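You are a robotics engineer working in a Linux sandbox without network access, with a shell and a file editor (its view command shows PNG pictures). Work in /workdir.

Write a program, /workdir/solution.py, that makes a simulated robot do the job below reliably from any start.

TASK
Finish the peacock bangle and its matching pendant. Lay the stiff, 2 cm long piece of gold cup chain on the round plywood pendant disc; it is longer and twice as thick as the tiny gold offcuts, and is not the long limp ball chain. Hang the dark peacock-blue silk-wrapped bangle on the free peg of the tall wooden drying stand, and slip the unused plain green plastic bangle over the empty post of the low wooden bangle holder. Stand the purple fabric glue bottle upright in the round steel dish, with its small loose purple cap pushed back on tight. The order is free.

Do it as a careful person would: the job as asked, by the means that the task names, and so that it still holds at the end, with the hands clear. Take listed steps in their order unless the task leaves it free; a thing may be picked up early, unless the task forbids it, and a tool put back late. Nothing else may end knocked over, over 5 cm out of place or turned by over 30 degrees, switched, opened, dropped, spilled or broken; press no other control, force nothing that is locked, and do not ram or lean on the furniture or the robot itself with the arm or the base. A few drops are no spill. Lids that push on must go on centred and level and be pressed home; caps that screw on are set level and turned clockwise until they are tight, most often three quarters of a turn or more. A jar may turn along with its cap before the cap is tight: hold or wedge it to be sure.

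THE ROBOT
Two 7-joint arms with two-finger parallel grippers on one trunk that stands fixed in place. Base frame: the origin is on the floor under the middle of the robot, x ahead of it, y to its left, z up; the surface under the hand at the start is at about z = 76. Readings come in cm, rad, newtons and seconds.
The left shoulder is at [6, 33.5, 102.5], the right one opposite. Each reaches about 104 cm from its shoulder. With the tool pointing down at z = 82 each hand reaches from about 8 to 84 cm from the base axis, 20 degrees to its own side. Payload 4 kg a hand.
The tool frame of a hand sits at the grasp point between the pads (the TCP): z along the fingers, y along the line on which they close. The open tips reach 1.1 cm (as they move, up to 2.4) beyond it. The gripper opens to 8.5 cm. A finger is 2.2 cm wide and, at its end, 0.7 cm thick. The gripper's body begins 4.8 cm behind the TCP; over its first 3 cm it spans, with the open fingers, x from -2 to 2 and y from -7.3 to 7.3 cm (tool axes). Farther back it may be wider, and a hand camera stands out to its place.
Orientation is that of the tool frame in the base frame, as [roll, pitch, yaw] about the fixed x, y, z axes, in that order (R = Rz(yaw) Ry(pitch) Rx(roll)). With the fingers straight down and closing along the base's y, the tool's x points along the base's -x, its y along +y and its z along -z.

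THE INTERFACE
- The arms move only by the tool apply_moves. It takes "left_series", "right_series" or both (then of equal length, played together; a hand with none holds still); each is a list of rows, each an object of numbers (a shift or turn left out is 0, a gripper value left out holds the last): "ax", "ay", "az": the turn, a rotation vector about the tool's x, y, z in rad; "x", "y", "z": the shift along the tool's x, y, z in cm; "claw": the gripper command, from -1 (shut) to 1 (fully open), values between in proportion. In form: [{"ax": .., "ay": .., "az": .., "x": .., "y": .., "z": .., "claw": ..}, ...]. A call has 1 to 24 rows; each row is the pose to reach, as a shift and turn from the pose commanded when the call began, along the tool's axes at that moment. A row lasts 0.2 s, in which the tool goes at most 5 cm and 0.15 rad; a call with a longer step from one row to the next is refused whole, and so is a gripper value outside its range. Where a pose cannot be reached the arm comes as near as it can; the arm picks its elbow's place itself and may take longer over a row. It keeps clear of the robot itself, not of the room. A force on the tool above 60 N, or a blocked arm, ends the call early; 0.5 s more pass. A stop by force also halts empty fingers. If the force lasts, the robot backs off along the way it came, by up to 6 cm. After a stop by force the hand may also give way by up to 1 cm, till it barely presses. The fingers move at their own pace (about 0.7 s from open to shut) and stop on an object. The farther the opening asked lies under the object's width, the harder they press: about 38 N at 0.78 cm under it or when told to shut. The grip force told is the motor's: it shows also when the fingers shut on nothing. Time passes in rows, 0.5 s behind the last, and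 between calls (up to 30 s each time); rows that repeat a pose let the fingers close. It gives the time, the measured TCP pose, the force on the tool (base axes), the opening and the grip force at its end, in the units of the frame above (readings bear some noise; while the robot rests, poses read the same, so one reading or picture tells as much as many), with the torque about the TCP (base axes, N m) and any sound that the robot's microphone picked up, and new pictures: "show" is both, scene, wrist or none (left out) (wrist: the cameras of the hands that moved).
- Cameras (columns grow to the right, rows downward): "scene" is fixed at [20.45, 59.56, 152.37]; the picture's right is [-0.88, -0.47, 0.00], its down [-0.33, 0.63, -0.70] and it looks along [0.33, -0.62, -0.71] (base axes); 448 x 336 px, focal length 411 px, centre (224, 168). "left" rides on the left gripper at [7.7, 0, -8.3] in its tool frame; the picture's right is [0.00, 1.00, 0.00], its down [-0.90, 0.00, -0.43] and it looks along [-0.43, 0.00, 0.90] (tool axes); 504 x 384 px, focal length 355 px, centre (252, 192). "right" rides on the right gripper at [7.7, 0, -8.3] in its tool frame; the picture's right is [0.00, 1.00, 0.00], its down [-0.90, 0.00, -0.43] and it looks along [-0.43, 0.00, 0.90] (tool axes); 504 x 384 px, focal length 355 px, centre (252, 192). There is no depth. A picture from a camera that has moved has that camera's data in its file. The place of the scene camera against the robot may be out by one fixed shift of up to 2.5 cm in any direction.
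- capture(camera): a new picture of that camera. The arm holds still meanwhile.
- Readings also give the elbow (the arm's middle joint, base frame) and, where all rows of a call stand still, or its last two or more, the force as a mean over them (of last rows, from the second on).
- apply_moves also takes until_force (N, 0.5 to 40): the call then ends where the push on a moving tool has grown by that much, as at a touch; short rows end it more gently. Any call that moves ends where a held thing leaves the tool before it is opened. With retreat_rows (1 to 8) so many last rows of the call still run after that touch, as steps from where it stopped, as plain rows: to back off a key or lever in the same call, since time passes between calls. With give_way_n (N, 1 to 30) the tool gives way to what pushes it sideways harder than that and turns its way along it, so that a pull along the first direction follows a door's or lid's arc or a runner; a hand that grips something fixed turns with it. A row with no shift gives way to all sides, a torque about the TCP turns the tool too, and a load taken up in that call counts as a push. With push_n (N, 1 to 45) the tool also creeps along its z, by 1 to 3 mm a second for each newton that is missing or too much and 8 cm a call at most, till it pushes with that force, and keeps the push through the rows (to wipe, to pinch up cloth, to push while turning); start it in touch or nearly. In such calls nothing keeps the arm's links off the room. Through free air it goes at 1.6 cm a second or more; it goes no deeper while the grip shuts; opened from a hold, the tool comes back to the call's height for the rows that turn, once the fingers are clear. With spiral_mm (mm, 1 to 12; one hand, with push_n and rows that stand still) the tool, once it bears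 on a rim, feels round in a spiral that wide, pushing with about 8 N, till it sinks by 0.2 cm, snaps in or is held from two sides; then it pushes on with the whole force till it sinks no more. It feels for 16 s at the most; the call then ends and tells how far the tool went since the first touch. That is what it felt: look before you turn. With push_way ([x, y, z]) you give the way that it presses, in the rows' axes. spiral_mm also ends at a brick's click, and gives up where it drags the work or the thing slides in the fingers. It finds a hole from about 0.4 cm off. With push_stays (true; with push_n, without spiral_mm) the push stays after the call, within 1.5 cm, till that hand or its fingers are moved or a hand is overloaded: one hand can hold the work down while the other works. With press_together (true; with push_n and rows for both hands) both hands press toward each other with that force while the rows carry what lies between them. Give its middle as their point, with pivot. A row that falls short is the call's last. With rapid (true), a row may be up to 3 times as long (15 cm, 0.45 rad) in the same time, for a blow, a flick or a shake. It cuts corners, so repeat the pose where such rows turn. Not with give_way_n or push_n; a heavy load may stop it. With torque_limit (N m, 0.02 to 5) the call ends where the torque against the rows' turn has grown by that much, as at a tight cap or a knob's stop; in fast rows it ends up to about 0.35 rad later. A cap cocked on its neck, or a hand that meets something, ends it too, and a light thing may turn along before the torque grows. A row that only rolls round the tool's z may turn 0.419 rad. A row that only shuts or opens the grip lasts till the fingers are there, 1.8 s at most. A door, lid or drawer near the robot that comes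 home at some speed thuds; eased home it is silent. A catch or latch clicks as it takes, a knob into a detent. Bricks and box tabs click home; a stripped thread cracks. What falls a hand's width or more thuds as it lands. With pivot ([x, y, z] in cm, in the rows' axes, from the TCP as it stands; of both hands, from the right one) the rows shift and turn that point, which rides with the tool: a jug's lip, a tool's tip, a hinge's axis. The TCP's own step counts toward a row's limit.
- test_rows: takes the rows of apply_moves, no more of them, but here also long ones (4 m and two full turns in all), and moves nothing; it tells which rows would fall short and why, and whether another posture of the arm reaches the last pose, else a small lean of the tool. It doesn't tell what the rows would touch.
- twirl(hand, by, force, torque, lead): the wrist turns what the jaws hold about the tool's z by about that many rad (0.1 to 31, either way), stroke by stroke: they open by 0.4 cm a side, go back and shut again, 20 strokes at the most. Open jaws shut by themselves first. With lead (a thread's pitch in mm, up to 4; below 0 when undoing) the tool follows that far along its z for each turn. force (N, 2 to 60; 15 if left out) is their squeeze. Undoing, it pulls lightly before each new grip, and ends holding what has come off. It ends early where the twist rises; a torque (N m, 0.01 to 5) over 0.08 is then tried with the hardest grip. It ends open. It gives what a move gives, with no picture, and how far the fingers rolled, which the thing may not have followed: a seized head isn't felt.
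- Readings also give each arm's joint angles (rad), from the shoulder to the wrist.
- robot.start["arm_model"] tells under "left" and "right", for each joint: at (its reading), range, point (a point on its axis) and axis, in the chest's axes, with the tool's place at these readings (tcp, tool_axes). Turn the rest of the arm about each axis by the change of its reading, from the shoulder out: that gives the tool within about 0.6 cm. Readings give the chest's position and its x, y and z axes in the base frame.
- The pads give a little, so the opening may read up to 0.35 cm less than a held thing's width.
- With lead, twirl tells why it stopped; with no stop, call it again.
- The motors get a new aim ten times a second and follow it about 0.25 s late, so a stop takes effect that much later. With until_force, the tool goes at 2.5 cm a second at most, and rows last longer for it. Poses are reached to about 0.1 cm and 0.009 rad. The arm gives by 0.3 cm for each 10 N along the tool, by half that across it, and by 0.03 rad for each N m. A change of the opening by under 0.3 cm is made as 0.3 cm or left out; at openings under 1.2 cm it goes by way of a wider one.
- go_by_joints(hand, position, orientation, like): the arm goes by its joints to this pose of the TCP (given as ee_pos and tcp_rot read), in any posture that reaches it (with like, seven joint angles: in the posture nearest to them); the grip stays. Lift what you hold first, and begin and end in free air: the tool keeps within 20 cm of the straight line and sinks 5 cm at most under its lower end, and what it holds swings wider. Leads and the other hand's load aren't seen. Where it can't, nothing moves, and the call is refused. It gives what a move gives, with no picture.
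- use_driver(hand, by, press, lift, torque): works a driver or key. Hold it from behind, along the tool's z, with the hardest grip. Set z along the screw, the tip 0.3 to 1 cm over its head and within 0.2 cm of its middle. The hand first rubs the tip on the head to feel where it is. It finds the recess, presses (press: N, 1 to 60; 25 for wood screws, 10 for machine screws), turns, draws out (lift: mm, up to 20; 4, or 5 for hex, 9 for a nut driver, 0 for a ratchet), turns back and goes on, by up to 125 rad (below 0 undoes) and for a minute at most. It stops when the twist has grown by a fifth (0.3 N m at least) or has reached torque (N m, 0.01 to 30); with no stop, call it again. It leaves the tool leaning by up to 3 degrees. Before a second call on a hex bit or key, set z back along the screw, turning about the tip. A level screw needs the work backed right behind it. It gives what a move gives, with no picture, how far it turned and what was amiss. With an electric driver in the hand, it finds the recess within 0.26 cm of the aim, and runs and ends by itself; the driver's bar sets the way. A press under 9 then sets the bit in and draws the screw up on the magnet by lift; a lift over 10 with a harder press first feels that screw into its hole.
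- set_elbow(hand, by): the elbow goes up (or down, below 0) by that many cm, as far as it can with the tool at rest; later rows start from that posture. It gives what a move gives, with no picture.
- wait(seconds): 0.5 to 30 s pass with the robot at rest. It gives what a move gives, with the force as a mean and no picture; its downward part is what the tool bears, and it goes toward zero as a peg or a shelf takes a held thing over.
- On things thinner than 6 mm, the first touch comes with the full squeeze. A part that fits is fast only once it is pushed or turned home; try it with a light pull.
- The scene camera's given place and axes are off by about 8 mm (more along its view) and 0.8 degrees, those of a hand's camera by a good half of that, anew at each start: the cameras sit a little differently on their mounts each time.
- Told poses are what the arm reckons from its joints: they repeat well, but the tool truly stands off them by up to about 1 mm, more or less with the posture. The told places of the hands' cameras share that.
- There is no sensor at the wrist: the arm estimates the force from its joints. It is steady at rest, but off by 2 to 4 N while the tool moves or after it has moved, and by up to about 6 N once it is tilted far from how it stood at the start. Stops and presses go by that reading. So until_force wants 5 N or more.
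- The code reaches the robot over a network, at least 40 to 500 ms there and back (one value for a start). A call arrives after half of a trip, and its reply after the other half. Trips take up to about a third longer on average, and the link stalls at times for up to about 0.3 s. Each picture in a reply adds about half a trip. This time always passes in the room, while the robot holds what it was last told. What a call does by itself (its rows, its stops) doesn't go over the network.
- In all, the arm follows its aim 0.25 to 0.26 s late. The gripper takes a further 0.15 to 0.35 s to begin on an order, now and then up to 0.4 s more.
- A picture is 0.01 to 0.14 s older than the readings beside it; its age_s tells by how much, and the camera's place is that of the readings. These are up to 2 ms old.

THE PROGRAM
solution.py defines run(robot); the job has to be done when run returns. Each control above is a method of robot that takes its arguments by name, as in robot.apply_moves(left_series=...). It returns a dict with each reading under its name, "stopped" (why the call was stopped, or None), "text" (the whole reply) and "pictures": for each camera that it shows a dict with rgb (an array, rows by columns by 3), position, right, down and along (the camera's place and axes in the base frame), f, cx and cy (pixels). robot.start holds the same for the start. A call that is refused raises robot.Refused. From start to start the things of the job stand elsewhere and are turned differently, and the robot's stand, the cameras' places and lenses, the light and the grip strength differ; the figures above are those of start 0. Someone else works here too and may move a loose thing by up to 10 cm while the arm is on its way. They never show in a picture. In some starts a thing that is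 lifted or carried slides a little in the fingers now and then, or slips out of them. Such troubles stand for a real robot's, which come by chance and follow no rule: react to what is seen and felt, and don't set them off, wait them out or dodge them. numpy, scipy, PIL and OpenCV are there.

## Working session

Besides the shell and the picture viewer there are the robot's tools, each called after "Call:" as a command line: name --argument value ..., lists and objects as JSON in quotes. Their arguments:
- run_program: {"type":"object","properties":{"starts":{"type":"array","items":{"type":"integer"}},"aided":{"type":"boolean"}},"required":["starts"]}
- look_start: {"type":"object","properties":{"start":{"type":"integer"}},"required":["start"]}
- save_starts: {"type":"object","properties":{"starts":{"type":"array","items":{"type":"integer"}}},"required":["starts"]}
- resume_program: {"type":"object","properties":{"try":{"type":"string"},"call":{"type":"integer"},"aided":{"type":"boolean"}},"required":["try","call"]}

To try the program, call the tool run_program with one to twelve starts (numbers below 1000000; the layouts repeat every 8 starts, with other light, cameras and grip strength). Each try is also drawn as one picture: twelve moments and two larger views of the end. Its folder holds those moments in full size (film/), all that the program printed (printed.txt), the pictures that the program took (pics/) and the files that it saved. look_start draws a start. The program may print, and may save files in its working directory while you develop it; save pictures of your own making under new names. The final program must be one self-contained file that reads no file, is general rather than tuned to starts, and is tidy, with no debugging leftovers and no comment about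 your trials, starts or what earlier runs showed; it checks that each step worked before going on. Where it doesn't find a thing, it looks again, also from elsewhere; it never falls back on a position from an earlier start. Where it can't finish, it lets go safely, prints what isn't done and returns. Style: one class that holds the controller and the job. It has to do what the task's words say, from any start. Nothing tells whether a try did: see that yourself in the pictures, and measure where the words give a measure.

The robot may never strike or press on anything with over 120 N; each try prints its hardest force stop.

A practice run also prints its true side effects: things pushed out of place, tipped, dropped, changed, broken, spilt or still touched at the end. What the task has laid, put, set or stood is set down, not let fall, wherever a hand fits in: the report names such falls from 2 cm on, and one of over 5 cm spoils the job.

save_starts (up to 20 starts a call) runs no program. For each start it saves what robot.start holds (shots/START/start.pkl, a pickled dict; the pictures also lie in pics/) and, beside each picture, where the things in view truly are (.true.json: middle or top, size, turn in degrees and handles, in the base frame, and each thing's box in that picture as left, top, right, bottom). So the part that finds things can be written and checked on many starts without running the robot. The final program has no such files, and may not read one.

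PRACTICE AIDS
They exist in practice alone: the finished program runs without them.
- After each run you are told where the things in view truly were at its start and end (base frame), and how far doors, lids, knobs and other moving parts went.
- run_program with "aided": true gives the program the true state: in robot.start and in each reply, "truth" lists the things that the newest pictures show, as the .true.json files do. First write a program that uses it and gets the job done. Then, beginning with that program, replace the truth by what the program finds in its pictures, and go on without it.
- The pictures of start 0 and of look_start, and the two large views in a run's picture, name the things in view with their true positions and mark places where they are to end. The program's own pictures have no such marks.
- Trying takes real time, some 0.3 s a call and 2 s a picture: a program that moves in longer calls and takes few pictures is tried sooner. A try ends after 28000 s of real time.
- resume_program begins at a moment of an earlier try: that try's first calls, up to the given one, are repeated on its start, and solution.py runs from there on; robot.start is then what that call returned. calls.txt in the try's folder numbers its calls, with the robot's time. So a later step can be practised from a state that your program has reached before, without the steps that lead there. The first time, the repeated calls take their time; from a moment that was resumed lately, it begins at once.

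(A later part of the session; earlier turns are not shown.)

```bash
cd /workdir; cat src/1_head.py src/2_core.py
```

```text
"""Finish the peacock bangle and its pendant with a two-armed robot.

The hand cameras survey the table and are calibrated on its grain. Each thing is a set of convex
parts whose outline is fitted to colour cues in several pictures. Grips and placings are chosen
by the room that they leave to hand and arm. Every pick and every placing is checked by eye just
before and just after it, and a step that did not work is planned anew from what is seen.

Lengths are in cm. A pose is a 4 x 4 matrix in the base frame.
"""
import itertools
from types import SimpleNamespace as Record

import cv2
import numpy as np
from scipy.ndimage import binary_dilation, binary_erosion, map_coordinates, median_filter
from scipy.optimize import least_squares, minimize
from scipy.spatial import ConvexHull
from scipy.spatial.transform import Rotation

HANDS = ('left', 'right')
OTHER = {'left': 'right', 'right': 'left'}
SIDE = {'left': 1, 'right': -1}
AHEAD, LEFT, UP = np.eye(3)
DEGREE = np.pi / 180

TABLE_HEIGHT = 76.0                                          # refined by the calibration
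WORK_AREA = ((20, 116), (-62, 62))

# What goes where, in the order of work.
DESTINATIONS = {'bottle': 'dish', 'cap': 'bottle', 'green': 'holder', 'peacock': 'stand',
                'chain': 'disc'}
BANGLES = ('green', 'peacock')
WATCHED = ('bottle', 'cap')                                  # the free hand watches these being put

STAND_OFF = 9.0                                              # a straight approach or retreat
TOUCH = 40.0                                                 # the planning cost of a collision

# Errors that a fit allows for: shifts along x, y, z and turns about them.
RESTING = (0.5, 0.5, 0, 0, 0, 0.15)
LOOSE = (0.8, 0.8, 0.8, 0.25, 0.25, 0.25)
IN_HAND = (0.5, 0.03, 0.5, 0.01, 0.15, 0.01)

# Camera places (x, y, z) and tool headings and tilts of the left hand's survey; the right mirrors.
SURVEY = ((52, 32, 124, 15, 20), (50, 10, 122, -55, 20), (66, 2, 120, -35, 30),
          (84, 6, 118, -15, 40), (88, 26, 120, 5, 38), (74, 22, 120, 35, 32),
          (64, 20, 114, 55, 30), (48, 30, 116, -5, 45))

# How each thing is taken and put.
#   contact: where the pads meet its axis; sink: how far their lowest corner goes below that;
#   floor: how high they stay above its underside; angles: between fingers and axis, best first;
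#   width, opening, squeeze: its width, and the openings asked before and while it is held;
#   nods: the tilts at which it may be let go, as it rights itself from them;
#   run_up: the straight last stretch of a placing; play: the error that may be taken out unseen;
#   limits: how far it may end from its goal across and along that stretch, and in degrees.
HANDLING = {
    'bottle': Record(contact=7.2, sink=1.3, floor=0.5, angles=(57, 50, 64, 72, 82),
                     width=3.8, opening=6.0, squeeze=0, nods=(0,),
                     run_up=4.5, play=1.0, limits=(1.6, 0.7, 7)),
    'cap': Record(contact=1.7, sink=0.8, floor=0.2, angles=(55, 47, 63, 38),
                  width=1.2, opening=3.0, squeeze=0, nods=(0,),
                  run_up=3.8, play=0.15, limits=(0.45, 0.5, 15)),
    'green': Record(contact=0, sink=0.3, floor=0.35, angles=(27, 35, 43, 50),
                    width=6.8, opening=8.3, squeeze=0, nods=(0, -6, 6, -12, 12),
                    run_up=10.0, play=1.5, limits=(2.3, 1.0, 25)),
    'peacock': Record(contact=0, sink=0.3, floor=0.35, angles=(50, 43, 56, 35),
                      width=6.9, opening=8.5, squeeze=5.7, nods=(0, -10, 10, -20, 20),
                      run_up=7.5, play=1.5, limits=(1.5, 3.2, 40)),
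    'chain': Record(contact=0.2, sink=0, floor=0.4, angles=(0, 8, 16, 24, 32),
                    width=0.37, opening=1.6, squeeze=0, nods=(0,),
                    run_up=7.0, play=1.5, limits=(1.8, 0.7, 20)),
}


# ---------------------------------------------------------------------------------- geometry

def frame(axes=np.eye(3), place=(0, 0, 0)):
    pose = np.eye(4)
    pose[:3, :3], pose[:3, 3] = axes, place
    return pose


def turn(vector):
    return cv2.Rodrigues(np.array(vector, float))[0]


def turn_vector(axes):
    return Rotation.from_matrix(axes).as_rotvec()


def swing(source, target):
    """The rotation vector that takes one unit vector to another by the shortest way."""
    normal = np.cross(source, target)
    sine = np.linalg.norm(normal)
    return normal * np.arctan2(sine, source @ target) / max(sine, 1e-9)


def wrapped(angle):
    return (angle + np.pi) % (2 * np.pi) - np.pi


def carried(pose, points):
    return np.asarray(points) @ pose[:3, :3].T + pose[:3, 3]


def shifted(pose, by):
    return frame(pose[:3, :3], pose[:3, 3] + by)


def apart(first, second):
    """The distance and the angle between two poses."""
    return (np.linalg.norm(first[:3, 3] - second[:3, 3]),
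            np.linalg.norm(turn_vector(first[:3, :3].T @ second[:3, :3])))


def between(start, end, stride=3.5):
    """Poses on the straight way from one pose to another, each within one row of the last."""
    distance, angle = apart(start, end)
    count = int(max(distance / stride, angle / 0.12)) + 1
    vector = turn_vector(start[:3, :3].T @ end[:3, :3])
    return [frame(start[:3, :3] @ turn(vector * share),
                  start[:3, 3] + (end[:3, 3] - start[:3, 3]) * share)
            for share in np.arange(1, count + 1) / count]


def drawn_back(tool, by):
    return shifted(tool, -by * tool[:3, 2])


def leaning(heading, tilt, flipped=False):
    """Tool axes with the fingers leaning from straight down towards a heading.

    The camera is on the upper side of the hand, or on the lower side when flipped.
    """
    down = np.diag([-1, 1, -1] if flipped else [1, -1, -1])
    return turn(UP * heading) @ turn(-LEFT * tilt) @ down


def from_segment(points, start, end):
    """The distances of points from a line segment."""
    line = end - start
    share = np.clip((points - start) @ line / (line @ line), 0, 1)
    return np.linalg.norm(points - start - share[:, None] * line, axis=1)


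def ramp(values, low, high):
    return np.clip((values - low) / (high - low), 0, 1)


def paint(canvas, pixels, value):
    """Fill the convex hull of some pixel positions."""
    hull = cv2.convexHull(np.round(np.clip(pixels, -5e3, 5e3) * 16).astype(np.int32))
    cv2.fillConvexPoly(canvas, hull, value, cv2.LINE_8, 4)


# ------------------------------------------------------------------------------------ shapes

def block(x, y, z):
    return np.array(list(itertools.product(x, y, z)), float)


def revolved(sections, angles=np.arange(20) * np.pi / 10):
    """Corners of (radius, height) sections turned about z."""
    return np.array([[r * np.cos(a), r * np.sin(a), z] for r, z in sections for a in angles])


def hollow(sections, count=20):
    """A ring with this cross-section, as convex pieces."""
    return [revolved(sections, np.array([i, i + 1]) * 2 * np.pi / count) for i in range(count)]


def hoop(radius, wall, width):
    return hollow(list(itertools.product((radius - wall, radius), (-width / 2, width / 2))))


def rod(radius, start, end):
    start, end = np.array(start, float), np.array(end, float)
    length = np.linalg.norm(end - start)
    pose = frame(turn(swing(UP, (end - start) / length)), start)
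    return carried(pose, revolved([(radius, 0), (radius, length)]))


def skin(parts, spacing=0.4):
    """Points that cover the surfaces of convex parts."""
    points = []
    for corners in parts:
        for a, b, c in corners[ConvexHull(corners).simplices]:
            steps = int(max(map(np.linalg.norm, (a - b, b - c, c - a))) / spacing) + 1
            i, j = np.tril_indices(steps + 1)
            points.append(a + np.outer(i / steps, b - a) + np.outer(j / steps, c - b))
    points = np.concatenate(points)
    return points[np.unique(np.round(points / spacing), axis=0, return_index=True)[1]]


def thing(title, parts, rests, level, round_when_upright=True, solid=None, aloof=1):
    """Describe a thing.

    parts: (colour cue, corners) of its convex parts; the first cue is its main colour.
    rests: (axes, height of its origin) for each way in which it may lie on the table.
    level: the height in its own frame at which its main colour is looked for.
    solid: its parts as an obstacle, if they differ from those that are seen.
    aloof: how much its main colour just beside its outline counts against a match.
    """
    corners = np.concatenate([part for _, part in parts])
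    low, high = corners.min(axis=0), corners.max(axis=0)
    return Record(title=title, parts=parts, rests=rests, level=level, corners=corners,
                  colours=list(dict.fromkeys(colour for colour, _ in parts)), least_match=0.4,
                  middle=(low + high) / 2, size=np.linalg.norm(high - low),
                  round_when_upright=round_when_upright, aloof=aloof,
                  points=skin(solid or [part for _, part in parts]))


UPRIGHT, LYING, MIRRORED = np.eye(3), turn(LEFT * np.pi / 2), np.diag([1, -1, 1])
PEG_TIP, PEG_RADIUS = np.array([-5.5, -5.5, 16.2]), 0.5      # the free peg runs along +x
POST_FOOT, POST_HEIGHT = np.array([-4.6, 0, 1.4]), 7.7       # the empty post
DISH_FLOOR, DISC_TOP, CAP_SEAT, NOZZLE_TIP = 0.7, 0.3, 12.1, 14.6
BANGLE_BORE = 3.1

THINGS = {
    'bottle': thing(
        'glue bottle',
        [('purple', revolved([(1.9, 0), (1.9, 9.9)])),
         ('white', revolved([(1.9, 9.9), (1.7, 10.4), (1.15, 10.8)])),
         ('white', revolved([(1.15, 10.8), (1.15, CAP_SEAT)])),
         ('white', revolved([(0.48, CAP_SEAT), (0.13, NOZZLE_TIP)]))],
        [(LYING, 1.9), (UPRIGHT, 0), (turn(LEFT * 65 * DEGREE), 2.4)], 5),
    'cap': thing(
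        'glue cap', [('purple', revolved([(0.7, 0), (0.45, 3)]))],
        [(UPRIGHT, 0), (turn(LEFT * 95 * DEGREE), 0.7)], 1.5),
    'green': thing(
        'green bangle', [('green', part) for part in hoop(3.4, 0.35, 1.2)],
        [(UPRIGHT, 0.6), (UPRIGHT, 2.0)], 0),
    'peacock': thing(
        'peacock bangle', [('peacock', part) for part in hoop(3.45, 0.42, 1.3)],
        [(UPRIGHT, 0.65), (UPRIGHT, 2.05)], 0),
    'stand': thing(
        'drying stand',
        [('wood', block((-6, 6), (-10, 10), (0, 1.4))),
         ('wood', block((3.5, 5.5), (-1.25, 1.25), (1.4, 15))),
         ('wood', block((3.5, 5.5), (-7.5, 7.5), (15, 17.5))),
         ('wood', rod(PEG_RADIUS, PEG_TIP, PEG_TIP + 9 * AHEAD)),
         ('wood', rod(PEG_RADIUS, (-5.5, 5.5, 16.2), (3.5, 5.5, 16.2))),
         ('thing', rod(3.6, (-3.4, 5.5, 13.7), (2.6, 5.5, 13.7)))],
        [(UPRIGHT, 0), (MIRRORED, 0)], 1.4, round_when_upright=False),
    'holder': thing(
        'bangle holder',
        [('wood', block((-9.5, 9.5), (-5, 5), (0, 1.4))),
         ('wood', rod(0.9, POST_FOOT, POST_FOOT + POST_HEIGHT * UP)),
         ('wood', rod(0.9, (4.6, 0, 7.5), (4.6, 0, 9.1))),
         ('thing', rod(3.4, (4.6, 0, 1.4), (4.6, 0, 7.5)))],
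        [(UPRIGHT, 0)], 1.4, round_when_upright=False),
    'dish': thing(
        'steel dish', [('thing', revolved([(3.2, 1), (4.75, 3.1)]))], [(UPRIGHT, 0)], 3.1,
        solid=hollow([(2.6, DISH_FLOOR), (3.4, 0), (4.6, 3.1), (4.75, 3.1)])),
    'disc': thing(
        'pendant disc', [('wood', revolved([(3, 0), (3, DISC_TOP)]))], [(UPRIGHT, 0)], DISC_TOP),
    'chain': thing(
        'cup chain', [('gold', block((-1, 1), (-0.19, 0.19), (0, 0.35)))],
        [(UPRIGHT, 0), (UPRIGHT, 1.4)], 0.2, round_when_upright=False, aloof=3),
}


# -------------------------------------------------------------------------------------- hand

CAMERA_PLACE = np.array([7.7, 0, -8.3])                      # in the tool frame
PAD_HALF_WIDTH, FULL_OPENING, LINK_RADIUS = 1.1, 8.5, 4.8


def tip_reach(opening):
    """How far the finger tips stand beyond the tool's centre; their links swing on an arc."""
    return np.sqrt(5.75 ** 2 - (opening / 2 - 0.55) ** 2) - 3.3


def hand_boxes(opening, load=None):
    """The hand and its load as rounded boxes in the tool frame, and the room each should keep."""
    tip, half = tip_reach(opening), opening / 2
    finger = [((-1.1, 1.1), (half, half + 0.65), (tip - 3.75, tip), 0, 0.5),
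              ((-0.8, 0.8), (half + 0.65, half + 1.25), (tip - 4.5, tip - 0.5), 0, 0.5),
              ((-1.5, 1.5), (half, half + 3), (tip - 6.2, tip - 3.75), 0, 1.2),
              ((-2, 2), (0.8 * half, 5.6 + 0.2 * opening), (-9.8, tip - 6), 0, 1.5)]
    body = [((-2, 2), (-2.5, 2.5), (-10, -4.8), 0, 1.5),
            ((-5.4, -3), (-2, 2), (-12, -8.2), 0, 2),
            ((4, 10), (-1.3, 1.3), (-11.7, -8.3), 0, 2),
            ((3.5, 8), (-4.6, 4.6), (-16.4, -14.2), 0, 2.5),
            ((0, 0), (0, 0), (-25, -11), 3.9, 2.5),
            ((0, 0), (0, 0), (-31, -28), 5.5, 3)]
    mirror = [(x, (-y[1], -y[0]), z, radius, room) for x, y, z, radius, room in finger]
    boxes = finger + mirror + body
    if load is not None:
        boxes.append((*zip(load.min(axis=0), load.max(axis=0)), 0, 0.9))
    limits = np.array([box[:3] for box in boxes], float)
    return Record(middle=limits.mean(axis=2), half=np.ptp(limits, axis=2) / 2,
                  radius=np.array([box[3] for box in boxes]),
                  room=np.array([box[4] for box in boxes]))


def hand_parts(opening, margin):
    """The corners of the hand's boxes, grown by a margin."""
    boxes = hand_boxes(opening)
    halves = boxes.half + boxes.radius[:, None] + margin
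    return boxes.middle[:, None] + halves[:, None] * block((-1, 1), (-1, 1), (-1, 1))


# ------------------------------------------------------------------------------------ colour

TABLE_COLOUR = np.array([0.66, 1, 0.92])


def white_balance(pictures):
    """Channel gains that bring the green table top to its reference colour."""
    pixels = np.concatenate([cv2.blur(rgb, (5, 5))[::6, ::6].reshape(-1, 3) for rgb in pictures])
    pixels = pixels + 1.0
    red, green = pixels[:, 0], pixels[:, 1]
    table = pixels[(green > 1.12 * red) & (green > 40) & (green < 130)]
    return TABLE_COLOUR / np.median(table / table[:, 1:2], axis=0) if len(table) else np.ones(3)


def colour_cues(rgb, gains):
    """For each colour, how much every pixel looks like it (0 to 1); 'thing' is all but table."""
    gains = gains.astype(np.float32)
    image = cv2.GaussianBlur(rgb.astype(np.float32), (0, 0), 0.7) * gains
    logs = np.log(image + 6)
    red, blue = logs[..., 0] - logs[..., 1], logs[..., 2] - logs[..., 1]
    yellow = np.log((image[..., 0] + 20) / (image[..., 2] + 20))
    thin_yellow = cv2.morphologyEx(yellow, cv2.MORPH_TOPHAT,
                                   cv2.getStructuringElement(cv2.MORPH_ELLIPSE, (17, 17)))
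    purple = ramp(blue, 0.2, 0.45) * ramp(red, -0.1, 0.05) * ramp(blue - red, -0.1, 0.1)
    teal = ramp(red, -0.55, -0.75) * ramp(blue, -0.2, -0.1)
    slate = ramp(blue, 0.02, 0.09) * ramp(red, -0.05, -0.15)
    bright, warm = image.min(axis=2), ramp(red, -0.28, -0.16)
    return {
        'purple': cv2.morphologyEx(purple, cv2.MORPH_CLOSE, np.ones((7, 7))),
        'green': ramp(red, -0.5, -0.75) * ramp(blue, -0.18, -0.32),
        'peacock': np.maximum(teal, slate) * ramp(blue, 0.4, 0.3),
        'gold': ramp(thin_yellow, 0.15, 0.7) * ramp(yellow, -0.1, 0.15),
        'white': warm * ramp(bright, 70, 120) * ramp(abs(blue + 0.03), 0.27, 0.17),
        'wood': warm * np.maximum(ramp(blue, -0.08, -0.18), ramp(bright, 170, 200)),
        'thing': np.maximum.reduce([warm, ramp(blue, 0.08, 0.2), ramp(blue, -0.25, -0.35),
                                    ramp(red, -0.65, -0.85)]),
    }


class Setback(Exception):
    """A step did not work out and has to be planned anew."""


class BangleJob:
    """The controller and the job."""

    def __init__(self, robot):
        self.robot = robot
        self.state = dict(robot.start)
        self.random = np.random.default_rng(0)
        self.table = TABLE_HEIGHT
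        self.mounts = {hand: np.eye(4) for hand in HANDS}    # corrections of the told cameras
        self.gains = {hand: np.ones(3) for hand in HANDS}
        self.arms = {hand: self.measure_arm(robot.start['arm_model'][hand]) for hand in HANDS}
        self.clutter = np.empty((0, 3))                      # points on all that is not the job's
        self.places = {}                                     # poses of the things that lie free
        self.threads = np.empty((0, 3))                      # where they lie on the green bangle
        self.held = None                                     # name, hand and pose in the tool
        self.last_seen = {}                                  # where things were before they went
        self.way_out = None                                  # hand and stations to back off along
        self.snaps = 0                                       # how often a snap has been heard
        self.capped = False
        self.surveys = 0
        self.failed = []                                     # plans whose grasp did not work

    # -------------------------------------------------------------------------------- readings

    def call(self, control, **arguments):
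        reply = getattr(self.robot, control)(**arguments)
        self.state.update(reply)
        self.snaps += 'heard: snap' in reply['text']
        return reply

    def tool(self, hand):
        axes = Rotation.from_euler('xyz', self.state[hand + '_tcp_rot']).as_matrix()
        return frame(axes, self.state[hand + '_ee_pos'])

    def opening(self, hand):
        return float(np.clip(self.state[hand + '_opening'], 0, FULL_OPENING))

    def known(self):
        """The poses of all things whose place is known, the held one included."""
        if not self.held:
            return dict(self.places)
        return {**self.places, self.held.name: self.tool(self.held.hand) @ self.held.grip}

    def known_parts(self, but=None):
        return [carried(pose, corners) for name, pose in self.known().items() if name != but
                for _, corners in THINGS[name].parts]

    def measure_arm(self, model):
        """An arm's shoulder, the lengths of its links, and points on its upper arm when parked."""
        shoulder, elbow, wrist, tool = \
            np.array(model['point'][1::2] + [model['tcp']]) + self.state['chest position']
        upper = np.linalg.norm(elbow - shoulder)
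        return Record(shoulder=shoulder, upper=upper, fore=np.linalg.norm(wrist - elbow),
                      hand=np.linalg.norm(tool - wrist),
                      parked=skin([rod(LINK_RADIUS + 4, shoulder, shoulder + upper * UP)], 2.5))

    def arm_parts(self, hand, margin):
        """An arm as it stands, as short convex parts."""
        tool, arm = self.tool(hand), self.arms[hand]
        parts = list(carried(tool, hand_parts(self.opening(hand), margin)))
        joints = [tool[:3, 3] - arm.hand * tool[:3, 2], self.state[hand + '_elbow'],
                  arm.shoulder, arm.shoulder - 28 * UP]
        for start, end in zip(joints, joints[1:]):
            stations = np.linspace(start, end, 9)
            parts += [rod(LINK_RADIUS + 1 + margin, a, b) for a, b in zip(stations, stations[1:])]
        return parts
```

```bash
cd /workdir; cat src/3_vision.py
```

```text
    # -------------------------------------------------------------------------------- pictures

    def as_view(self, hand, picture):
        """A picture with its camera's pose and the robot's own shape at that moment."""
        axes = np.column_stack([picture[key] for key in ('right', 'down', 'along')])
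        lens = np.array([[picture['f'], 0, picture['cx'] - 0.5],
                         [0, picture['f'], picture['cy'] - 0.5], [0, 0, 1]])
        return Record(hand=hand, rgb=picture['rgb'], lens=lens, cues=None, hidden=None,
                      told=frame(axes, picture['position']),
                      robot_parts=[part for h in HANDS for part in self.arm_parts(h, 0.15)])

    def capture(self, hand):
        return self.as_view(hand, self.call('capture', camera=hand)['pictures'][hand])

    def camera(self, view):
        return view.told @ self.mounts[view.hand]

    def projector(self, view):
        """The 3 x 4 matrix from the base frame to a picture's homogeneous pixels."""
        return view.lens @ np.linalg.inv(self.camera(view))[:3]

    def cover(self, view, parts):
        """The pixels that some convex parts cover."""
        canvas, projector = np.zeros(view.rgb.shape[:2], np.uint8), self.projector(view)
        for corners in parts:
            seen = carried(projector, corners)
            if seen[:, 2].min() > 1:
                paint(canvas, seen[:, :2] / seen[:, 2:], 1)
        return canvas > 0

    def cue(self, view, colour):
        if view.cues is None:
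            view.cues = colour_cues(view.rgb, self.gains[view.hand])
        return view.cues[colour]

    def hidden(self, view, parts=()):
        """The pixels that the robot or some more parts cover."""
        if view.hidden is None:
            view.hidden = self.cover(view, view.robot_parts)
        return view.hidden | self.cover(view, parts)

    def calibrate(self, views):
        """Find how the hand cameras sit, and the table's height, from its grain in many views."""
        for hand in HANDS:
            self.gains[hand] = white_balance([view.rgb for view in views if view.hand == hand])
        sift, matcher = cv2.SIFT_create(1500, contrastThreshold=0.01), cv2.BFMatcher()
        features = []
        for view in views:
            table = cv2.blur(self.cue(view, 'thing'), (9, 9)) < 0.2
            grey = cv2.cvtColor(view.rgb, cv2.COLOR_RGB2GRAY)
            keys, codes = sift.detectAndCompute(grey, table.astype(np.uint8))
            if len(keys) >= 10:
                pixels = np.array([[key.pt[0] - 0.25, key.pt[1] - 0.25, 1] for key in keys])
                features.append((view, pixels @ np.linalg.inv(view.lens).T, codes))

        def apply(errors):
            for hand, error in zip(HANDS, errors[:12].reshape(2, 6)):
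                self.mounts[hand] = frame(turn(error[3:]), error[:3])
            self.table = TABLE_HEIGHT + errors[12]

        def on_table(view, rays):
            camera = self.camera(view)
            rays = rays @ camera[:3, :3].T
            return camera[:2, 3] + rays[:, :2] * (self.table - camera[2, 3]) / rays[:, 2:]

        pairs = []
        for (one, rays, codes), (two, other_rays, other_codes) in \
                itertools.combinations(features, 2):
            matches = np.array([(best.queryIdx, best.trainIdx) for best, second
                                in matcher.knnMatch(codes, other_codes, k=2)
                                if best.distance < 0.8 * second.distance], int).reshape(-1, 2)
            a, b = rays[matches[:, 0]], other_rays[matches[:, 1]]
            spots, other_spots = on_table(one, a), on_table(two, b)
            near = np.flatnonzero(np.linalg.norm(spots - other_spots, axis=1) < 4)
            if len(near) >= 10:
                agree = cv2.estimateAffine2D(spots[near], other_spots[near],
                                             ransacReprojThreshold=0.2)[1]
                kept = self.random.permutation(near[agree.ravel() > 0])[:40]
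                if len(kept) >= 10:
                    pairs.append((one, a[kept], two, b[kept]))

        def residuals(errors):
            apply(errors)
            expected = np.array(([0.5] * 3 + [0.01] * 3) * 2 + [0.5])
            return np.concatenate([(on_table(one, a) - on_table(two, b)).ravel()
                                   for one, a, two, b in pairs] + [0.1 * errors / expected])

        apply(least_squares(residuals, np.zeros(13), loss='soft_l1', f_scale=0.1).x)

    def from_above(self, view, image, height, cell):
        """A picture laid out on a level plane over the work area; rows run along y."""
        (x0, x1), (y0, y1) = WORK_AREA
        plane = np.array([[cell, 0, x0], [0, cell, y0], [0, 0, height], [0, 0, 1]])
        size = int((x1 - x0) / cell), int((y1 - y0) / cell)
        return cv2.warpPerspective(image.astype(np.float32), self.projector(view) @ plane, size,
                                   flags=cv2.INTER_LINEAR | cv2.WARP_INVERSE_MAP)

    def fused(self, views, layers, height, cell):
        """The mean of (values, validity) layers on a level plane, and how many views see it."""
        total = sum(self.from_above(view, np.dstack([values * valid, valid]), height, cell)
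                    for view, (values, valid) in zip(views, layers))
        return total[..., 0] / np.maximum(total[..., 1], 0.5), total[..., 1]

    def map_clutter(self, views):
        """Carve away all space through which the table is seen; what stays is in the way."""
        cell, heights = 0.5, self.table + np.arange(0.5, 20, 0.8)
        layers = [(self.cue(view, 'thing') > 0.5,
                   ~binary_dilation(self.hidden(view, self.known_parts()), iterations=4))
                  for view in views]
        share, count = np.stack([self.fused(views, layers, z, cell) for z in heights], axis=-1)
        solid = np.logical_and.accumulate((share > 0.8) & (count > 0.9), axis=2)
        bare = ((share[..., 0] < 0.3) & (count[..., 0] > 0.9)).sum(axis=0) * cell > 20
        solid[:, :bare.argmax() + 3] = False                 # the floor before the table's edge
        y, x, z = np.nonzero(solid & ~binary_erosion(solid))
        self.clutter = np.column_stack([WORK_AREA[0][0] + x * cell, WORK_AREA[1][0] + y * cell,
                                        heights[z]])

    # -------------------------------------------------------------------------- fitting outlines

    def patch(self, view, name, pose, margin):
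        """A cut of a view round a thing: its colour cues, and where they can be believed."""
        shape, projector = THINGS[name], self.projector(view)
        seen = carried(projector, carried(pose, shape.corners))
        if seen[:, 2].min() < 2:
            return None
        pixels, per_cm = seen[:, :2] / seen[:, 2:], view.lens[0, 0] / seen[:, 2].mean()
        low, high = pixels.min(axis=0) - margin * per_cm, pixels.max(axis=0) + margin * per_cm
        if (high < 0).any() or (low > view.rgb.shape[1::-1]).any():
            return None
        zoom = 140 / (high - low).max()
        cut = np.array([[zoom, 0, -zoom * low[0]], [0, zoom, -zoom * low[1]], [0, 0, 1]])
        size = tuple(int(length) for length in (high - low) * zoom + 1)
        eye = self.camera(view)[:3, 3]
        others = self.known_parts(but=name)
        layers = []
        for colour in shape.colours + ['thing']:
            own = carried(pose, np.concatenate(
                [corners for cue, corners in shape.parts if colour in (cue, 'thing')]))
            farthest, lowest = np.linalg.norm(own - eye, axis=1).max(), own[:, 2].min()
            before = [part for part in others if colour in ('wood', 'thing') or (
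                part[:, 2].max() > lowest + 0.3
                and np.linalg.norm(part - eye, axis=1).min() < farthest)]
            cue, valid = self.cue(view, colour), ~self.hidden(view, before)
            if colour in ('purple', 'green'):                # the robot never has these colours
                valid |= (cue > 0.5) & ~self.cover(view, before)
            if (name, colour) == ('bottle', 'purple'):       # its label has white lettering
                valid &= self.cue(view, 'white') <= cue + 0.2
            layers.append(cv2.warpAffine(np.dstack([cue * valid, valid]), cut[:2], size))
        eye = carried(np.linalg.inv(pose), eye)
        parts = sorted(shape.parts, reverse=True, key=lambda part: np.linalg.norm(
            eye - np.clip(eye, part[1].min(axis=0), part[1].max(axis=0))))
        ends = np.cumsum([len(corners) for _, corners in parts])
        patch = Record(projector=cut @ projector, per_cm=per_cm * zoom, detail=per_cm,
                       hits=np.array(layers)[:-1, ..., 0], valid=np.array(layers)[:-1, ..., 1],
                       clutter=layers[-1][..., 0],
                       corners=np.concatenate([corners for _, corners in parts]),
                       parts=[(shape.colours.index(colour) + 1, slice(end - len(corners), end))
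                              for (colour, corners), end in zip(parts, ends)])
        labels = self.outline(patch, pose)
        patch.visible = self.inside(labels, patch.valid) / max((labels > 0).sum(), 1)
        return patch

    @staticmethod
    def outline(patch, pose):
        """The thing drawn into a patch: 0 outside, else the number of the part's colour."""
        seen = carried(patch.projector @ pose, patch.corners)
        pixels = seen[:, :2] / np.maximum(seen[:, 2:], 1)
        labels = np.zeros(patch.valid.shape[1:], np.uint8)
        for label, corners in patch.parts:
            paint(labels, pixels[corners], label)
        return labels

    @staticmethod
    def inside(labels, layers):
        return sum(float(np.vdot(layer, (labels == i + 1).astype(np.float32)))
                   for i, layer in enumerate(layers))

    def fit(self, name, pose, views, spread, axes=np.eye(3)):
        """Move a thing's outline onto its colours in the best of the views.

        spread gives the errors to expect in three shifts along and three turns about the given
        axes; 0 holds one fixed. The match is the share of the outline that has the thing's
        colours, less the share of its surroundings that has them too.
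        """
        spread = np.array(spread, float)
        margin = 0.8 + 1.5 * spread[:3].max() + 0.3 * spread[3:].max() * THINGS[name].size
        patches = [patch for patch in (self.patch(view, name, pose, margin) for view in views)
                   if patch and patch.visible > 0.08]
        patches = sorted(patches, key=lambda p: -p.visible ** 2 * p.detail)[:5]
        if not patches:
            return Record(pose=pose, match=0.0, visible=0.0, cluttered=0.0)
        free, middle = np.flatnonzero(spread), carried(pose, THINGS[name].middle)
        area = sum(self.inside(self.outline(p, pose), p.valid) / p.per_cm ** 2 for p in patches)

        def moved(steps):
            change = np.zeros(6)
            change[free] = steps * spread[free]
            rotation = turn(axes @ change[3:])
            return frame(rotation, middle - rotation @ middle + axes @ change[:3]) @ pose

        def misfit(steps, weights):
            trial = moved(steps)
            gain = sum(self.inside(self.outline(patch, trial), layers) / patch.per_cm ** 2
                       for patch, layers in zip(patches, weights))
            return 0.005 * steps @ steps - gain / area

        steps = np.zeros(len(free))
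        for blur, stride in ((0.5 * spread[:3].max(), 0.7), (0.02, 0.2)) if len(free) else ():
            weights = [[cv2.GaussianBlur(layer, (0, 0), blur * patch.per_cm)
                        for layer in 2 * patch.hits - patch.valid] for patch in patches]
            simplex = np.vstack([steps, steps + stride * np.eye(len(free))])
            steps = minimize(misfit, steps, (weights,), 'Nelder-Mead', options=dict(
                initial_simplex=simplex, xatol=0.03, fatol=1, maxfev=50 * len(free))).x
        pose, sums = moved(steps), np.zeros(7)
        for patch in patches:
            labels = self.outline(patch, pose)
            gap = cv2.distanceTransform((labels == 0).astype(np.uint8), cv2.DIST_L2, 3)
            rim = (gap > 0.25 * patch.per_cm) & (gap < 0.8 * patch.per_cm)
            sums += np.array([self.inside(labels, patch.hits), self.inside(labels, patch.valid),
                              patch.hits[0][rim].sum(), patch.valid[0][rim].sum(),
                              patch.clutter[rim].sum(), rim.sum(),
                              (labels > 0).sum()]) / patch.per_cm ** 2
        hits, valid, rim_hits, rim_valid, rim_clutter, rim_whole, whole = sums
        match = hits / (valid + 1e-6) - THINGS[name].aloof * rim_hits / (rim_valid + 1e-6)
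        return Record(pose=pose, match=match, visible=valid / (whole + 1e-6),
                      cluttered=rim_clutter / (rim_whole + 1e-6))

    def guesses(self, name, views):
        """Poses in which a thing's shape from above suits its main colour, the best first."""
        shape = THINGS[name]
        cell = min(0.4, shape.size / 16)
        layers = [(self.cue(view, shape.colours[0]), ~self.hidden(view)) for view in views]
        reach = int((shape.size / 2 + 1.5) / cell)
        found = []
        for rest, lift in shape.rests:
            height = self.table + lift + shape.level * rest[2, 2]
            colour, count = self.fused(views, layers, height, cell)
            turns = 1 if shape.round_when_upright and rest is UPRIGHT else 24
            poses, scores = [], []
            for yaw in np.arange(turns) * 2 * np.pi / turns:
                axes = turn(UP * yaw) @ rest
                pose = frame(axes, -(axes @ shape.middle) * [1, 1, 0])
                stamp = np.zeros((2 * reach + 1, 2 * reach + 1), np.uint8)
                for cue, corners in shape.parts:
                    if cue == shape.colours[0] and corners[:, 2].min() < shape.level:
                        paint(stamp, carried(pose, corners)[:, :2] / cell + reach, 1)
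                gap = cv2.distanceTransform(1 - stamp, cv2.DIST_L2, 3) * cell
                rim = (gap > 0.2) & (gap < 0.5 + 2 * cell)
                kernel = (stamp / stamp.sum() - shape.aloof * rim / rim.sum()).astype(np.float32)
                scores.append(cv2.filter2D(colour, -1, kernel, borderType=cv2.BORDER_CONSTANT))
                poses.append(pose)
            best = np.max(scores, axis=0) * np.clip(0.4 + 0.3 * count, 0, 1)
            for _ in range(3):
                y, x = np.unravel_index(best.argmax(), best.shape)
                if best[y, x] < 0.15:
                    break
                index = np.argmax([score[y, x] for score in scores])
                place = [WORK_AREA[0][0] + x * cell, WORK_AREA[1][0] + y * cell, self.table + lift]
                for i in {index, (index + turns // 2) % turns}:
                    found.append((best[y, x], shifted(poses[i], place)))
                cv2.circle(best, (int(x), int(y)), int(0.5 * shape.size / cell), 0, -1)
        found.sort(key=lambda guess: -guess[0])
        return [pose for score, pose in found if score > 0.6 * found[0][0]][:8]

    def search(self, name, views):
        """Find a thing anywhere in some views, and note where it is. True if it was found."""
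        self.places.pop(name, None)
        views = [view for view in views if view.told[2, 2] < -0.55]
        fits = [self.fit(name, pose, views, RESTING) for pose in self.guesses(name, views)]
        if name in DESTINATIONS and name != 'chain':
            if fits:                                         # it may lean on something
                best = max(fits, key=lambda fit: fit.match)
                fits.append(self.fit(name, best.pose, views, LOOSE))
                fits[-1].match -= 0.1
            if DESTINATIONS[name] in self.places:            # or have fallen into its place
                goal = self.goal(name)
                fits.append(self.fit(name, frame(turn(swing(UP, goal.axis)), goal.place), views,
                                     LOOSE))
                fits[-1].match -= 0.05
        ranks = [fit.match * min(1, 2 * fit.visible) - 0.5 * fit.cluttered for fit in fits]
        if fits and max(ranks) > THINGS[name].least_match:
            self.adopt(name, fits[np.argmax(ranks)].pose)
            if name == 'green':
                self.threads = self.threads_on(self.places[name], views, 0.06)
        return name in self.places

    def threads_on(self, bangle, views, contrast):
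        """The places where something pale lies across the top of the green bangle."""
        angles = np.arange(240) * np.pi / 120
        top = carried(bangle, revolved([(BANGLE_BORE + 0.1, 0.55 * np.sign(bangle[2, 2]))], angles))
        spikes = []
        for view in views:
            seen = carried(self.projector(view), top)
            pixels = (seen[:, 1::-1] / seen[:, 2:]).T
            image = cv2.GaussianBlur(view.rgb, (0, 0), 0.6) + 10.0
            pale = map_coordinates(np.log(image[..., 0] / image[..., 1]), pixels, order=1)
            hidden = map_coordinates(self.hidden(view), pixels, order=0, cval=1)
            spikes.append(np.ma.array(pale - median_filter(pale, 21, mode='wrap'), mask=hidden))
        return top[np.ma.median(np.ma.array(spikes), axis=0).filled(0) > contrast]

    def confirm(self, name, views, spread=RESTING):
        """Whether a thing is still seen about where it was; if so its pose is refined."""
        pose = self.places[name]
        if THINGS[name].round_when_upright and abs(pose[2, 2]) > 0.99:
            spread = spread[:5] + (0,)
        fit = self.fit(name, pose, views, spread)
        if fit.match < THINGS[name].least_match or fit.visible < 0.1:
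            return False
        self.adopt(name, fit.pose)
        return True

    def adopt(self, name, pose):
        self.places[name] = pose
        if name == 'bottle' and self.at_goal(name):          # the dish's floor is level
            x, y, _ = carried(pose, THINGS[name].middle)
            self.places[name] = frame(UPRIGHT, [x, y, self.goal(name).place[2]])
```

```bash
cd /workdir; cat src/4_plan.py src/5_move.py
```

```text
    # -------------------------------------------------------------------------------- planning

    def posture(self, hand, tool):
        """The arm for a tool pose with its elbow at the highest, and how near its limits it is."""
        arm = self.arms[hand]
        wrist = tool[:3, 3] - arm.hand * tool[:3, 2]
        span = wrist - arm.shoulder
        stretch = np.linalg.norm(span)
        length = np.clip(stretch, 15, arm.upper + arm.fore - 0.01)
        lift = np.arccos((arm.upper ** 2 + length ** 2 - arm.fore ** 2) / (2 * arm.upper * length))
        bend = np.arccos((length ** 2 - arm.upper ** 2 - arm.fore ** 2) / (2 * arm.upper * arm.fore))
        azimuth, pitch = np.arctan2(span[1], span[0]), np.arccos(span[2] / stretch) - lift
        upper_arm = turn(UP * azimuth) @ turn(LEFT * pitch)
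        rest = (upper_arm @ turn(LEFT * bend)).T @ tool[:3, :3] * [-1, -1, 1]
        fifth = wrapped(2 * np.arctan2(rest[1, 2], rest[0, 2])) / 2
        sixth = np.arctan2(rest[0, 2] * np.cos(fifth) + rest[1, 2] * np.sin(fifth), rest[2, 2])
        twist = np.arctan2(rest[1, 0] - rest[0, 1], rest[0, 0] + rest[1, 1])
        seventh = wrapped(twist - fifth)
        nearness = ramp(np.array([stretch, stretch, abs(sixth), max(abs(twist), abs(seventh))]),
                        np.array([68, 31, 1.7, 2.4]), np.array([72.9, 26, 1.98, 2.9]))
        strain = 2 * nearness @ nearness + 0.06 * twist ** 2 + 0.3 * abs(np.sin(fifth) * sixth)
        side = SIDE[hand]                                    # the right arm is a mirror image
        return Record(joints=[-side * azimuth, pitch, 0, bend, side * fifth, sixth, side * seventh],
                      twist=twist, azimuth=azimuth, span=span, stretch=stretch, wrist=wrist,
                      elbow=arm.shoulder + arm.upper * upper_arm[:, 2],
                      strain=strain if nearness.max() < 1 else np.inf)

    def obstacles(self, but=None, arm=None):
        """Points on all that lies on the table, and on an arm if one is named."""
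        clouds = [carried(pose, THINGS[name].points)
                  for name, pose in self.places.items() if name != but]
        if arm:
            clouds.append(skin(self.arm_parts(arm, 2), 2.5))
            if self.held and self.held.hand == arm:
                clouds.append(carried(self.known()[self.held.name], THINGS[self.held.name].points))
        return np.concatenate([self.clutter] + clouds)

    def crowding(self, hand, tool, boxes, points, extra=0.0):
        """The cost of how near hand and arm come to obstacles and table; TOUCH or more if they hit."""
        room = boxes.room + extra
        local = (points - tool[:3, 3]) @ tool[:3, :3]
        bulk = boxes.half + (boxes.radius + room)[:, None]
        local = local[((local > (boxes.middle - bulk).min(axis=0))
                       & (local < (boxes.middle + bulk).max(axis=0))).all(axis=1)]
        beyond = np.maximum(abs(local[:, None] - boxes.middle) - boxes.half, 0)
        gaps = np.sqrt((beyond ** 2).sum(axis=2).min(axis=0, initial=1e4))
        heights = tool[2, 3] + boxes.middle @ tool[2, :3] - boxes.half @ abs(tool[2, :3])
        finger_tips = boxes.room < 1                         # these may go down to the table
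        gaps = np.minimum(gaps, np.where(finger_tips, 100, heights - self.table)) - boxes.radius
        posture = self.posture(hand, tool)
        high = points[points[:, 2] > min(posture.wrist[2], posture.elbow[2]) - 10]
        links = [from_segment(high, posture.elbow, end).min(initial=100) - LINK_RADIUS
                 for end in (posture.wrist, self.arms[hand].shoulder)]
        gaps, room = np.append(gaps, links), np.append(room, [3 + extra] * 2)
        short = np.clip(1 - gaps / room, 0, 1)
        return 2 * short @ short + np.where(room - extra < 1, TOUCH / 5, TOUCH) @ (gaps < 0.05)

    def cheapest(self, hand, options, trouble):
        """The best of some (cost, tool pose) options, counting strain and a further trouble."""
        best = Record(cost=TOUCH, tool=None)
        rated = [(cost + self.posture(hand, tool).strain, tool) for cost, tool in options]
        for cost, tool in sorted(rated, key=lambda option: option[0]):
            if cost >= best.cost:
                break
            cost += trouble(tool)
            if cost < best.cost:
                best = Record(cost=cost, tool=tool)
        return best

    def grasps(self, name, angle, flipped):
        """Tool poses all round a thing's axis that put the pads on it."""
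        pose, rule = self.places[name], HANDLING[name]
        axes = pose[:3, :3]
        if name in BANGLES and axes[2, 2] < 0:
            axes = axes * [1, -1, -1]
        if name != 'chain':
            axes = axes @ turn(UP * np.arctan2(axes[2, 1], axes[2, 0] + 1e-9))
        underside = carried(pose, THINGS[name].corners)[:, 2].min()
        for spin in np.arange(24) * np.pi / 12:
            tool = axes @ leaning(spin, angle * DEGREE, flipped)
            askew = abs(np.sin(spin)) if name == 'chain' else 0     # it turns into line when gripped
            if tool[2, 2] > -0.1 or abs(tool[2, 1]) > 0.2 or askew > 0.6:
                continue
            corner = carried(pose, rule.contact * UP) - rule.sink * UP
            corner[2] = max(corner[2], underside + rule.floor + abs(tool[2, 1]) * rule.opening / 2)
            to_tip = PAD_HALF_WIDTH * np.clip(tool[2, 0] / 0.5, -1, 1) * tool[:, 0]
            place = corner + to_tip - tip_reach(rule.squeeze or rule.width) * tool[:, 2]
            place[2] += PAD_HALF_WIDTH * abs(tool[2, 0]) - to_tip[2]
            cost = 10 * askew ** 2 + 10 * abs(tool[2, 1])
            if name == 'green' and len(self.threads):        # these are tipped off under the hand
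                side = self.threads.mean(axis=0) - pose[:3, 3]
                cost += 3 * (np.linalg.norm(side[:2]) + side @ axes @ turn(UP * spin)[:, 0])
            yield cost, frame(tool, place)

    def grip_of(self, name, tool):
        """A thing's pose in a tool that closes on it: centred, and square to the pads."""
        pose = np.linalg.inv(tool) @ self.places[name]
        axis = pose[:3, 2] * [1, 0, 1] / np.hypot(pose[0, 2], pose[2, 2])
        if name in BANGLES and axis[2] > 0:
            axis = -axis
        return frame(np.column_stack([np.cross(LEFT, axis), LEFT, axis]), pose[:3, 3] * [1, 0, 1])

    def goal(self, name):
        """Where a thing is to end, its axis there, its way in and the stations on that way."""
        pose, run_up = self.places[DESTINATIONS[name]], HANDLING[name].run_up
        if name == 'peacock':
            hanging = PEG_TIP + 4 * AHEAD - (BANGLE_BORE - PEG_RADIUS - 0.4) * UP
            return Record(place=carried(pose, hanging), axis=-pose[:3, 0], way=pose[:3, 0],
                          stations=[1.4 * UP - run_up * pose[:3, 0], 1.4 * UP], above=9 * UP)
        place = {'bottle': DISH_FLOOR * UP, 'cap': CAP_SEAT * UP, 'green': POST_FOOT + 0.6 * UP,
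                 'chain': DISC_TOP * UP}[name]
        return Record(place=carried(pose, place), axis=pose[:3, 2], way=-pose[:3, 2],
                      stations=[run_up * pose[:3, 2], pose[:3, 2]], above=0 * UP)

    def free_spot(self, name):
        """A goal on the bare table where both hands reach it."""
        points = self.obstacles(but=name)[:, :2]
        spots = block(np.arange(48, 72, 2), np.arange(-14, 15, 2), [self.table])
        room = np.array([np.linalg.norm(points - spot[:2], axis=1).min() for spot in spots])
        spot = spots[np.argmax(np.minimum(room, 10) - 0.1 * np.hypot(*(spots[:, :2] - [58, 0]).T))]
        return Record(place=spot - THINGS[name].corners[:, 2].min() * UP, axis=UP, way=-UP,
                      stations=[5 * UP, UP], above=0 * UP)

    def at_goal(self, name):
        known = self.known()
        if name not in known or DESTINATIONS[name] not in known:
            return False
        goal, pose = self.goal(name), known[name]
        offset, alike = pose[:3, 3] - goal.place, pose[:3, 2] @ goal.axis
        errors = (np.linalg.norm(np.cross(offset, goal.way)), abs(offset @ goal.way),
                  np.arccos(np.clip(abs(alike) if name in BANGLES else alike, -1, 1)) / DEGREE)
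        return all(np.less(errors, HANDLING[name].limits))

    def best_placing(self, name, hand, grip, goal, points, like=None):
        """The tool pose that puts a held thing at a goal, turned about its axis as suits best."""
        boxes, options = hand_boxes(HANDLING[name].opening), []
        points = np.concatenate([points, self.arms[OTHER[hand]].parked])
        for nod, spin in itertools.product(HANDLING[name].nods, np.arange(24) * np.pi / 12):
            axes = turn(swing(UP, goal.axis)) @ turn(UP * spin) @ turn(LEFT * nod * DEGREE)
            tool = frame(axes, goal.place) @ np.linalg.inv(grip)
            change = 0 if like is None else 2 * min(apart(like, tool)[1], 0.6)
            options.append((abs(nod) / 40 + 4 * abs(tool[2, 1]) + change, tool))

        def trouble(tool):
            shifts = goal.stations + [goal.stations[0] + goal.above]
            stations = [shifted(tool, by) for by in shifts] + [drawn_back(tool, STAND_OFF)]
            return (self.crowding(hand, tool, boxes, points)
                    + max(self.crowding(hand, pose, boxes, points)
                          + self.posture(hand, pose).strain / 2 for pose in stations))

        return self.cheapest(hand, options, trouble)

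    def plan(self, name, goal):
        """The hand and the grasp with which a thing is best taken to a goal, or None."""
        rule, plans = HANDLING[name], []
        everything, others = self.obstacles(), self.obstacles(but=name)
        wide, shut = hand_boxes(rule.opening), hand_boxes(rule.width)
        for hand, (rank, angle), flipped in itertools.product(HANDS, enumerate(rule.angles),
                                                              (False, True)):
            def trouble(tool):
                hover = drawn_back(tool, STAND_OFF)
                return (max(self.crowding(hand, tool, wide, everything),
                            self.crowding(hand, tool, shut, others),
                            self.crowding(hand, drawn_back(tool, 3), wide, everything),
                            self.crowding(hand, hover, wide, everything))
                        + self.posture(hand, hover).strain / 2)

            doubts = [(cost + self.doubt(hand, tool), tool)
                      for cost, tool in self.grasps(name, angle, flipped)]
            grasp = self.cheapest(hand, doubts, trouble)
            if grasp.tool is not None:
                placing = self.best_placing(name, hand, self.grip_of(name, grasp.tool), goal, others)
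                plans.append(Record(hand=hand, grasp=grasp.tool,
                                    cost=grasp.cost + placing.cost + 0.3 * rank ** 1.5))
        best = min(plans, key=lambda plan: plan.cost, default=None)
        return best if best and best.cost < TOUCH else None

    def doubt(self, hand, tool):
        """A cost for a grasp much like one that has failed."""
        return 2 * sum(failed.hand == hand and (np.array(apart(failed.grasp, tool)) < (2, 0.4)).all()
                       for failed in self.failed)

    def vantage(self, hand, target, distance, wishes):
        """A tool pose whose camera has a clear sight of a point, near one of some directions."""
        points, boxes, options = self.obstacles(arm=OTHER[hand]), hand_boxes(FULL_OPENING), []
        for heading, slope, farther, flipped in itertools.product(
                np.arange(24) * np.pi / 12, (20, 35, 50, 70, 90), (1, 1.3, 1.7), (False, True)):
            sight = leaning(heading, (90 - slope) * DEGREE)[:, 2]
            axes = leaning(heading, (90 - slope + (-20 if flipped else 20)) * DEGREE, flipped)
            eye = target - distance * farther * sight
            options.append((6 * (1 - max(np.dot(wishes, sight))) + 2 * farther + 0.3 * flipped,
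                            frame(axes, eye - axes @ CAMERA_PLACE)))
        beside = points[np.linalg.norm(points - target, axis=1) > 7]

        def trouble(tool):
            gap = from_segment(beside, carried(tool, CAMERA_PLACE), target).min(initial=100)
            return self.crowding(hand, tool, boxes, points, 2) + 4 * ramp(gap, 3, 1)

        return self.cheapest(hand, options, trouble).tool

    # ---------------------------------------------------------------------------------- moving

    def rows(self, hand, poses):
        """Poses as rows from where the tool is; a turn goes on smoothly past half a circle."""
        from_tool, rows, last = np.linalg.inv(self.tool(hand)), [], np.zeros(3)
        for step in from_tool @ np.array(poses):
            vector = turn_vector(step[:3, :3])
            if np.linalg.norm(vector - last) > np.pi:
                vector *= 1 - 2 * np.pi / np.linalg.norm(vector)
            last = vector
            rows.append(dict(zip(('x', 'y', 'z', 'ax', 'ay', 'az'),
                                 map(float, [*step[:3, 3], *vector]))))
        return rows

    def follow(self, hand, stations, stride=3.5, **options):
        """Move straight from station to station. Returns why it stopped, or None."""
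        stations = [self.tool(hand)] + list(stations)
        poses = [pose for leg in zip(stations, stations[1:]) for pose in between(*leg, stride)]
        for first in range(0, len(poses), 21):
            batch = poses[first:first + 21]
            lead = between(self.tool(hand), batch[0], 4.5)
            if len(lead) > 2:
                raise Setback('the arm did not follow')
            batch = lead + batch[1:] + batch[-1:] * (2 if first + 21 >= len(poses) else 0)
            reply = self.call('apply_moves', **{hand + '_series': self.rows(hand, batch)}, **options)
            if reply['stopped']:
                return reply['stopped']
        return None

    def move(self, hand, stations, **options):
        """Move where nothing is to be touched, and make sure of arriving."""
        stopped = self.follow(hand, stations, **options)
        if stopped:
            raise Setback(f'the {hand} hand was stopped: {stopped}')
        distance, angle = apart(self.tool(hand), stations[-1])
        if distance > 1 or angle > 0.08:
            raise Setback(f'the {hand} hand fell short')

    def feel(self, hand, tool, force=5, stride=0.3):
        """Go towards a pose until something is touched. Returns how far short of it that was."""
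        self.follow(hand, [tool], stride, until_force=force)
        return apart(self.tool(hand), tool)[0]

    def set_opening(self, hand, opening):
        self.call('apply_moves', **{hand + '_series': [{'claw': 2 * opening / FULL_OPENING - 1}]})

    def within_reach(self, hand, tool, most=71.5):
        posture = self.posture(hand, tool)
        return shifted(tool, posture.span * (np.clip(posture.stretch, 26, most) / posture.stretch - 1))

    def crossing(self, hand, goal, level):
        """Poses at one height from over the tool to over a goal, rolling as the wrist allows."""
        ends = self.tool(hand), goal
        here, there = (self.posture(hand, pose) for pose in ends)
        swings = np.array([swing(-UP, pose[:3, 2]) for pose in ends])
        spins = [np.arctan2(*(turn(-vector) @ pose[:3, 0])[1::-1])
                 for vector, pose in zip(swings, ends)]
        joints = self.state[hand + '_joint angles']
        roll = there.azimuth - here.azimuth - there.twist + SIDE[hand] * (joints[4] + joints[6])
        roll += wrapped(spins[1] - spins[0] - roll)
        shift, lean = goal[:3, 3] - ends[0][:3, 3], swings[1] - swings[0]
        count = int(max(np.hypot(*shift[:2]) / 3, (abs(roll) + np.linalg.norm(lean)) / 0.115)) + 2
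        most = max(71.5, here.stretch, there.stretch)
        return [self.within_reach(hand, frame(
            turn(swings[0] + share * lean) @ leaning(spins[0] + share * roll, 0),
            [*(ends[0][:2, 3] + share * shift[:2]), level]), most)
            for share in np.linspace(0, 1, count)]

    def travel(self, hand, goal):
        """Take the tool to a pose: up, across as low as leaves room to all things, and down."""
        start, points = self.tool(hand), self.obstacles(arm=OTHER[hand])
        boxes = hand_boxes(self.opening(hand))
        if self.held and self.held.hand == hand:
            boxes = hand_boxes(self.opening(hand),
                               carried(self.held.grip, THINGS[self.held.name].corners))
        routes = []
        for rise in range(0, 31, 3):
            across = self.crossing(hand, goal, max(start[2, 3], goal[2, 3]) + rise)
            upright = between(start, across[0])[1:] + between(across[-1], goal)[:-1]
            cost = max(self.crowding(hand, pose, boxes, points, 2) for pose in across)
            cost += TOUCH * any(self.crowding(hand, pose, boxes, points) >= TOUCH for pose in upright)
            cost += 3 * any(np.isinf(self.posture(hand, pose).strain) for pose in across)
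            routes.append((cost + 0.02 * rise, across))
            if cost < 0.1:
                break
        cost, route = min(routes, key=lambda option: option[0])
        if cost >= TOUCH:
            raise Setback(f'the {hand} hand has no free way')
        samples = [route[i] for i in sorted({*np.linspace(0, len(route) - 1, 23).astype(int)})]
        verdict = self.call('test_rows', **{hand + '_series': self.rows(hand, samples + [goal])})
        if 'fall short' in verdict['text']:
            first, *_, last = self.crossing(hand, goal, max(route[0][2, 3], self.table + 36))
            self.follow(hand, [first])
            self.call('go_by_joints', hand=hand, position=last[:3, 3].tolist(),
                      orientation=Rotation.from_matrix(last[:3, :3]).as_euler('xyz').tolist(),
                      like=[float(angle) for angle in self.posture(hand, last).joints])
        else:
            self.move(hand, route)
        self.raise_elbow(hand)
        if apart(self.tool(hand), goal)[0] > 0.3:
            self.move(hand, [goal])

    def raise_elbow(self, hand):
        """Bring an elbow that has sagged back to where the plans assume it."""
        sag = self.posture(hand, self.tool(hand)).elbow[2] - self.state[hand + '_elbow'][2]
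        if sag > 3:
            self.call('set_elbow', hand=hand, by=float(sag))

    def park(self, hand):
        """Take a hand out to its side, high above the table."""
        pose = frame(leaning(SIDE[hand] * 30 * DEGREE, 20 * DEGREE),
                     [42, SIDE[hand] * 56, self.table + 36])
        if apart(self.tool(hand), pose)[0] > 2:
            self.travel(hand, pose)
```

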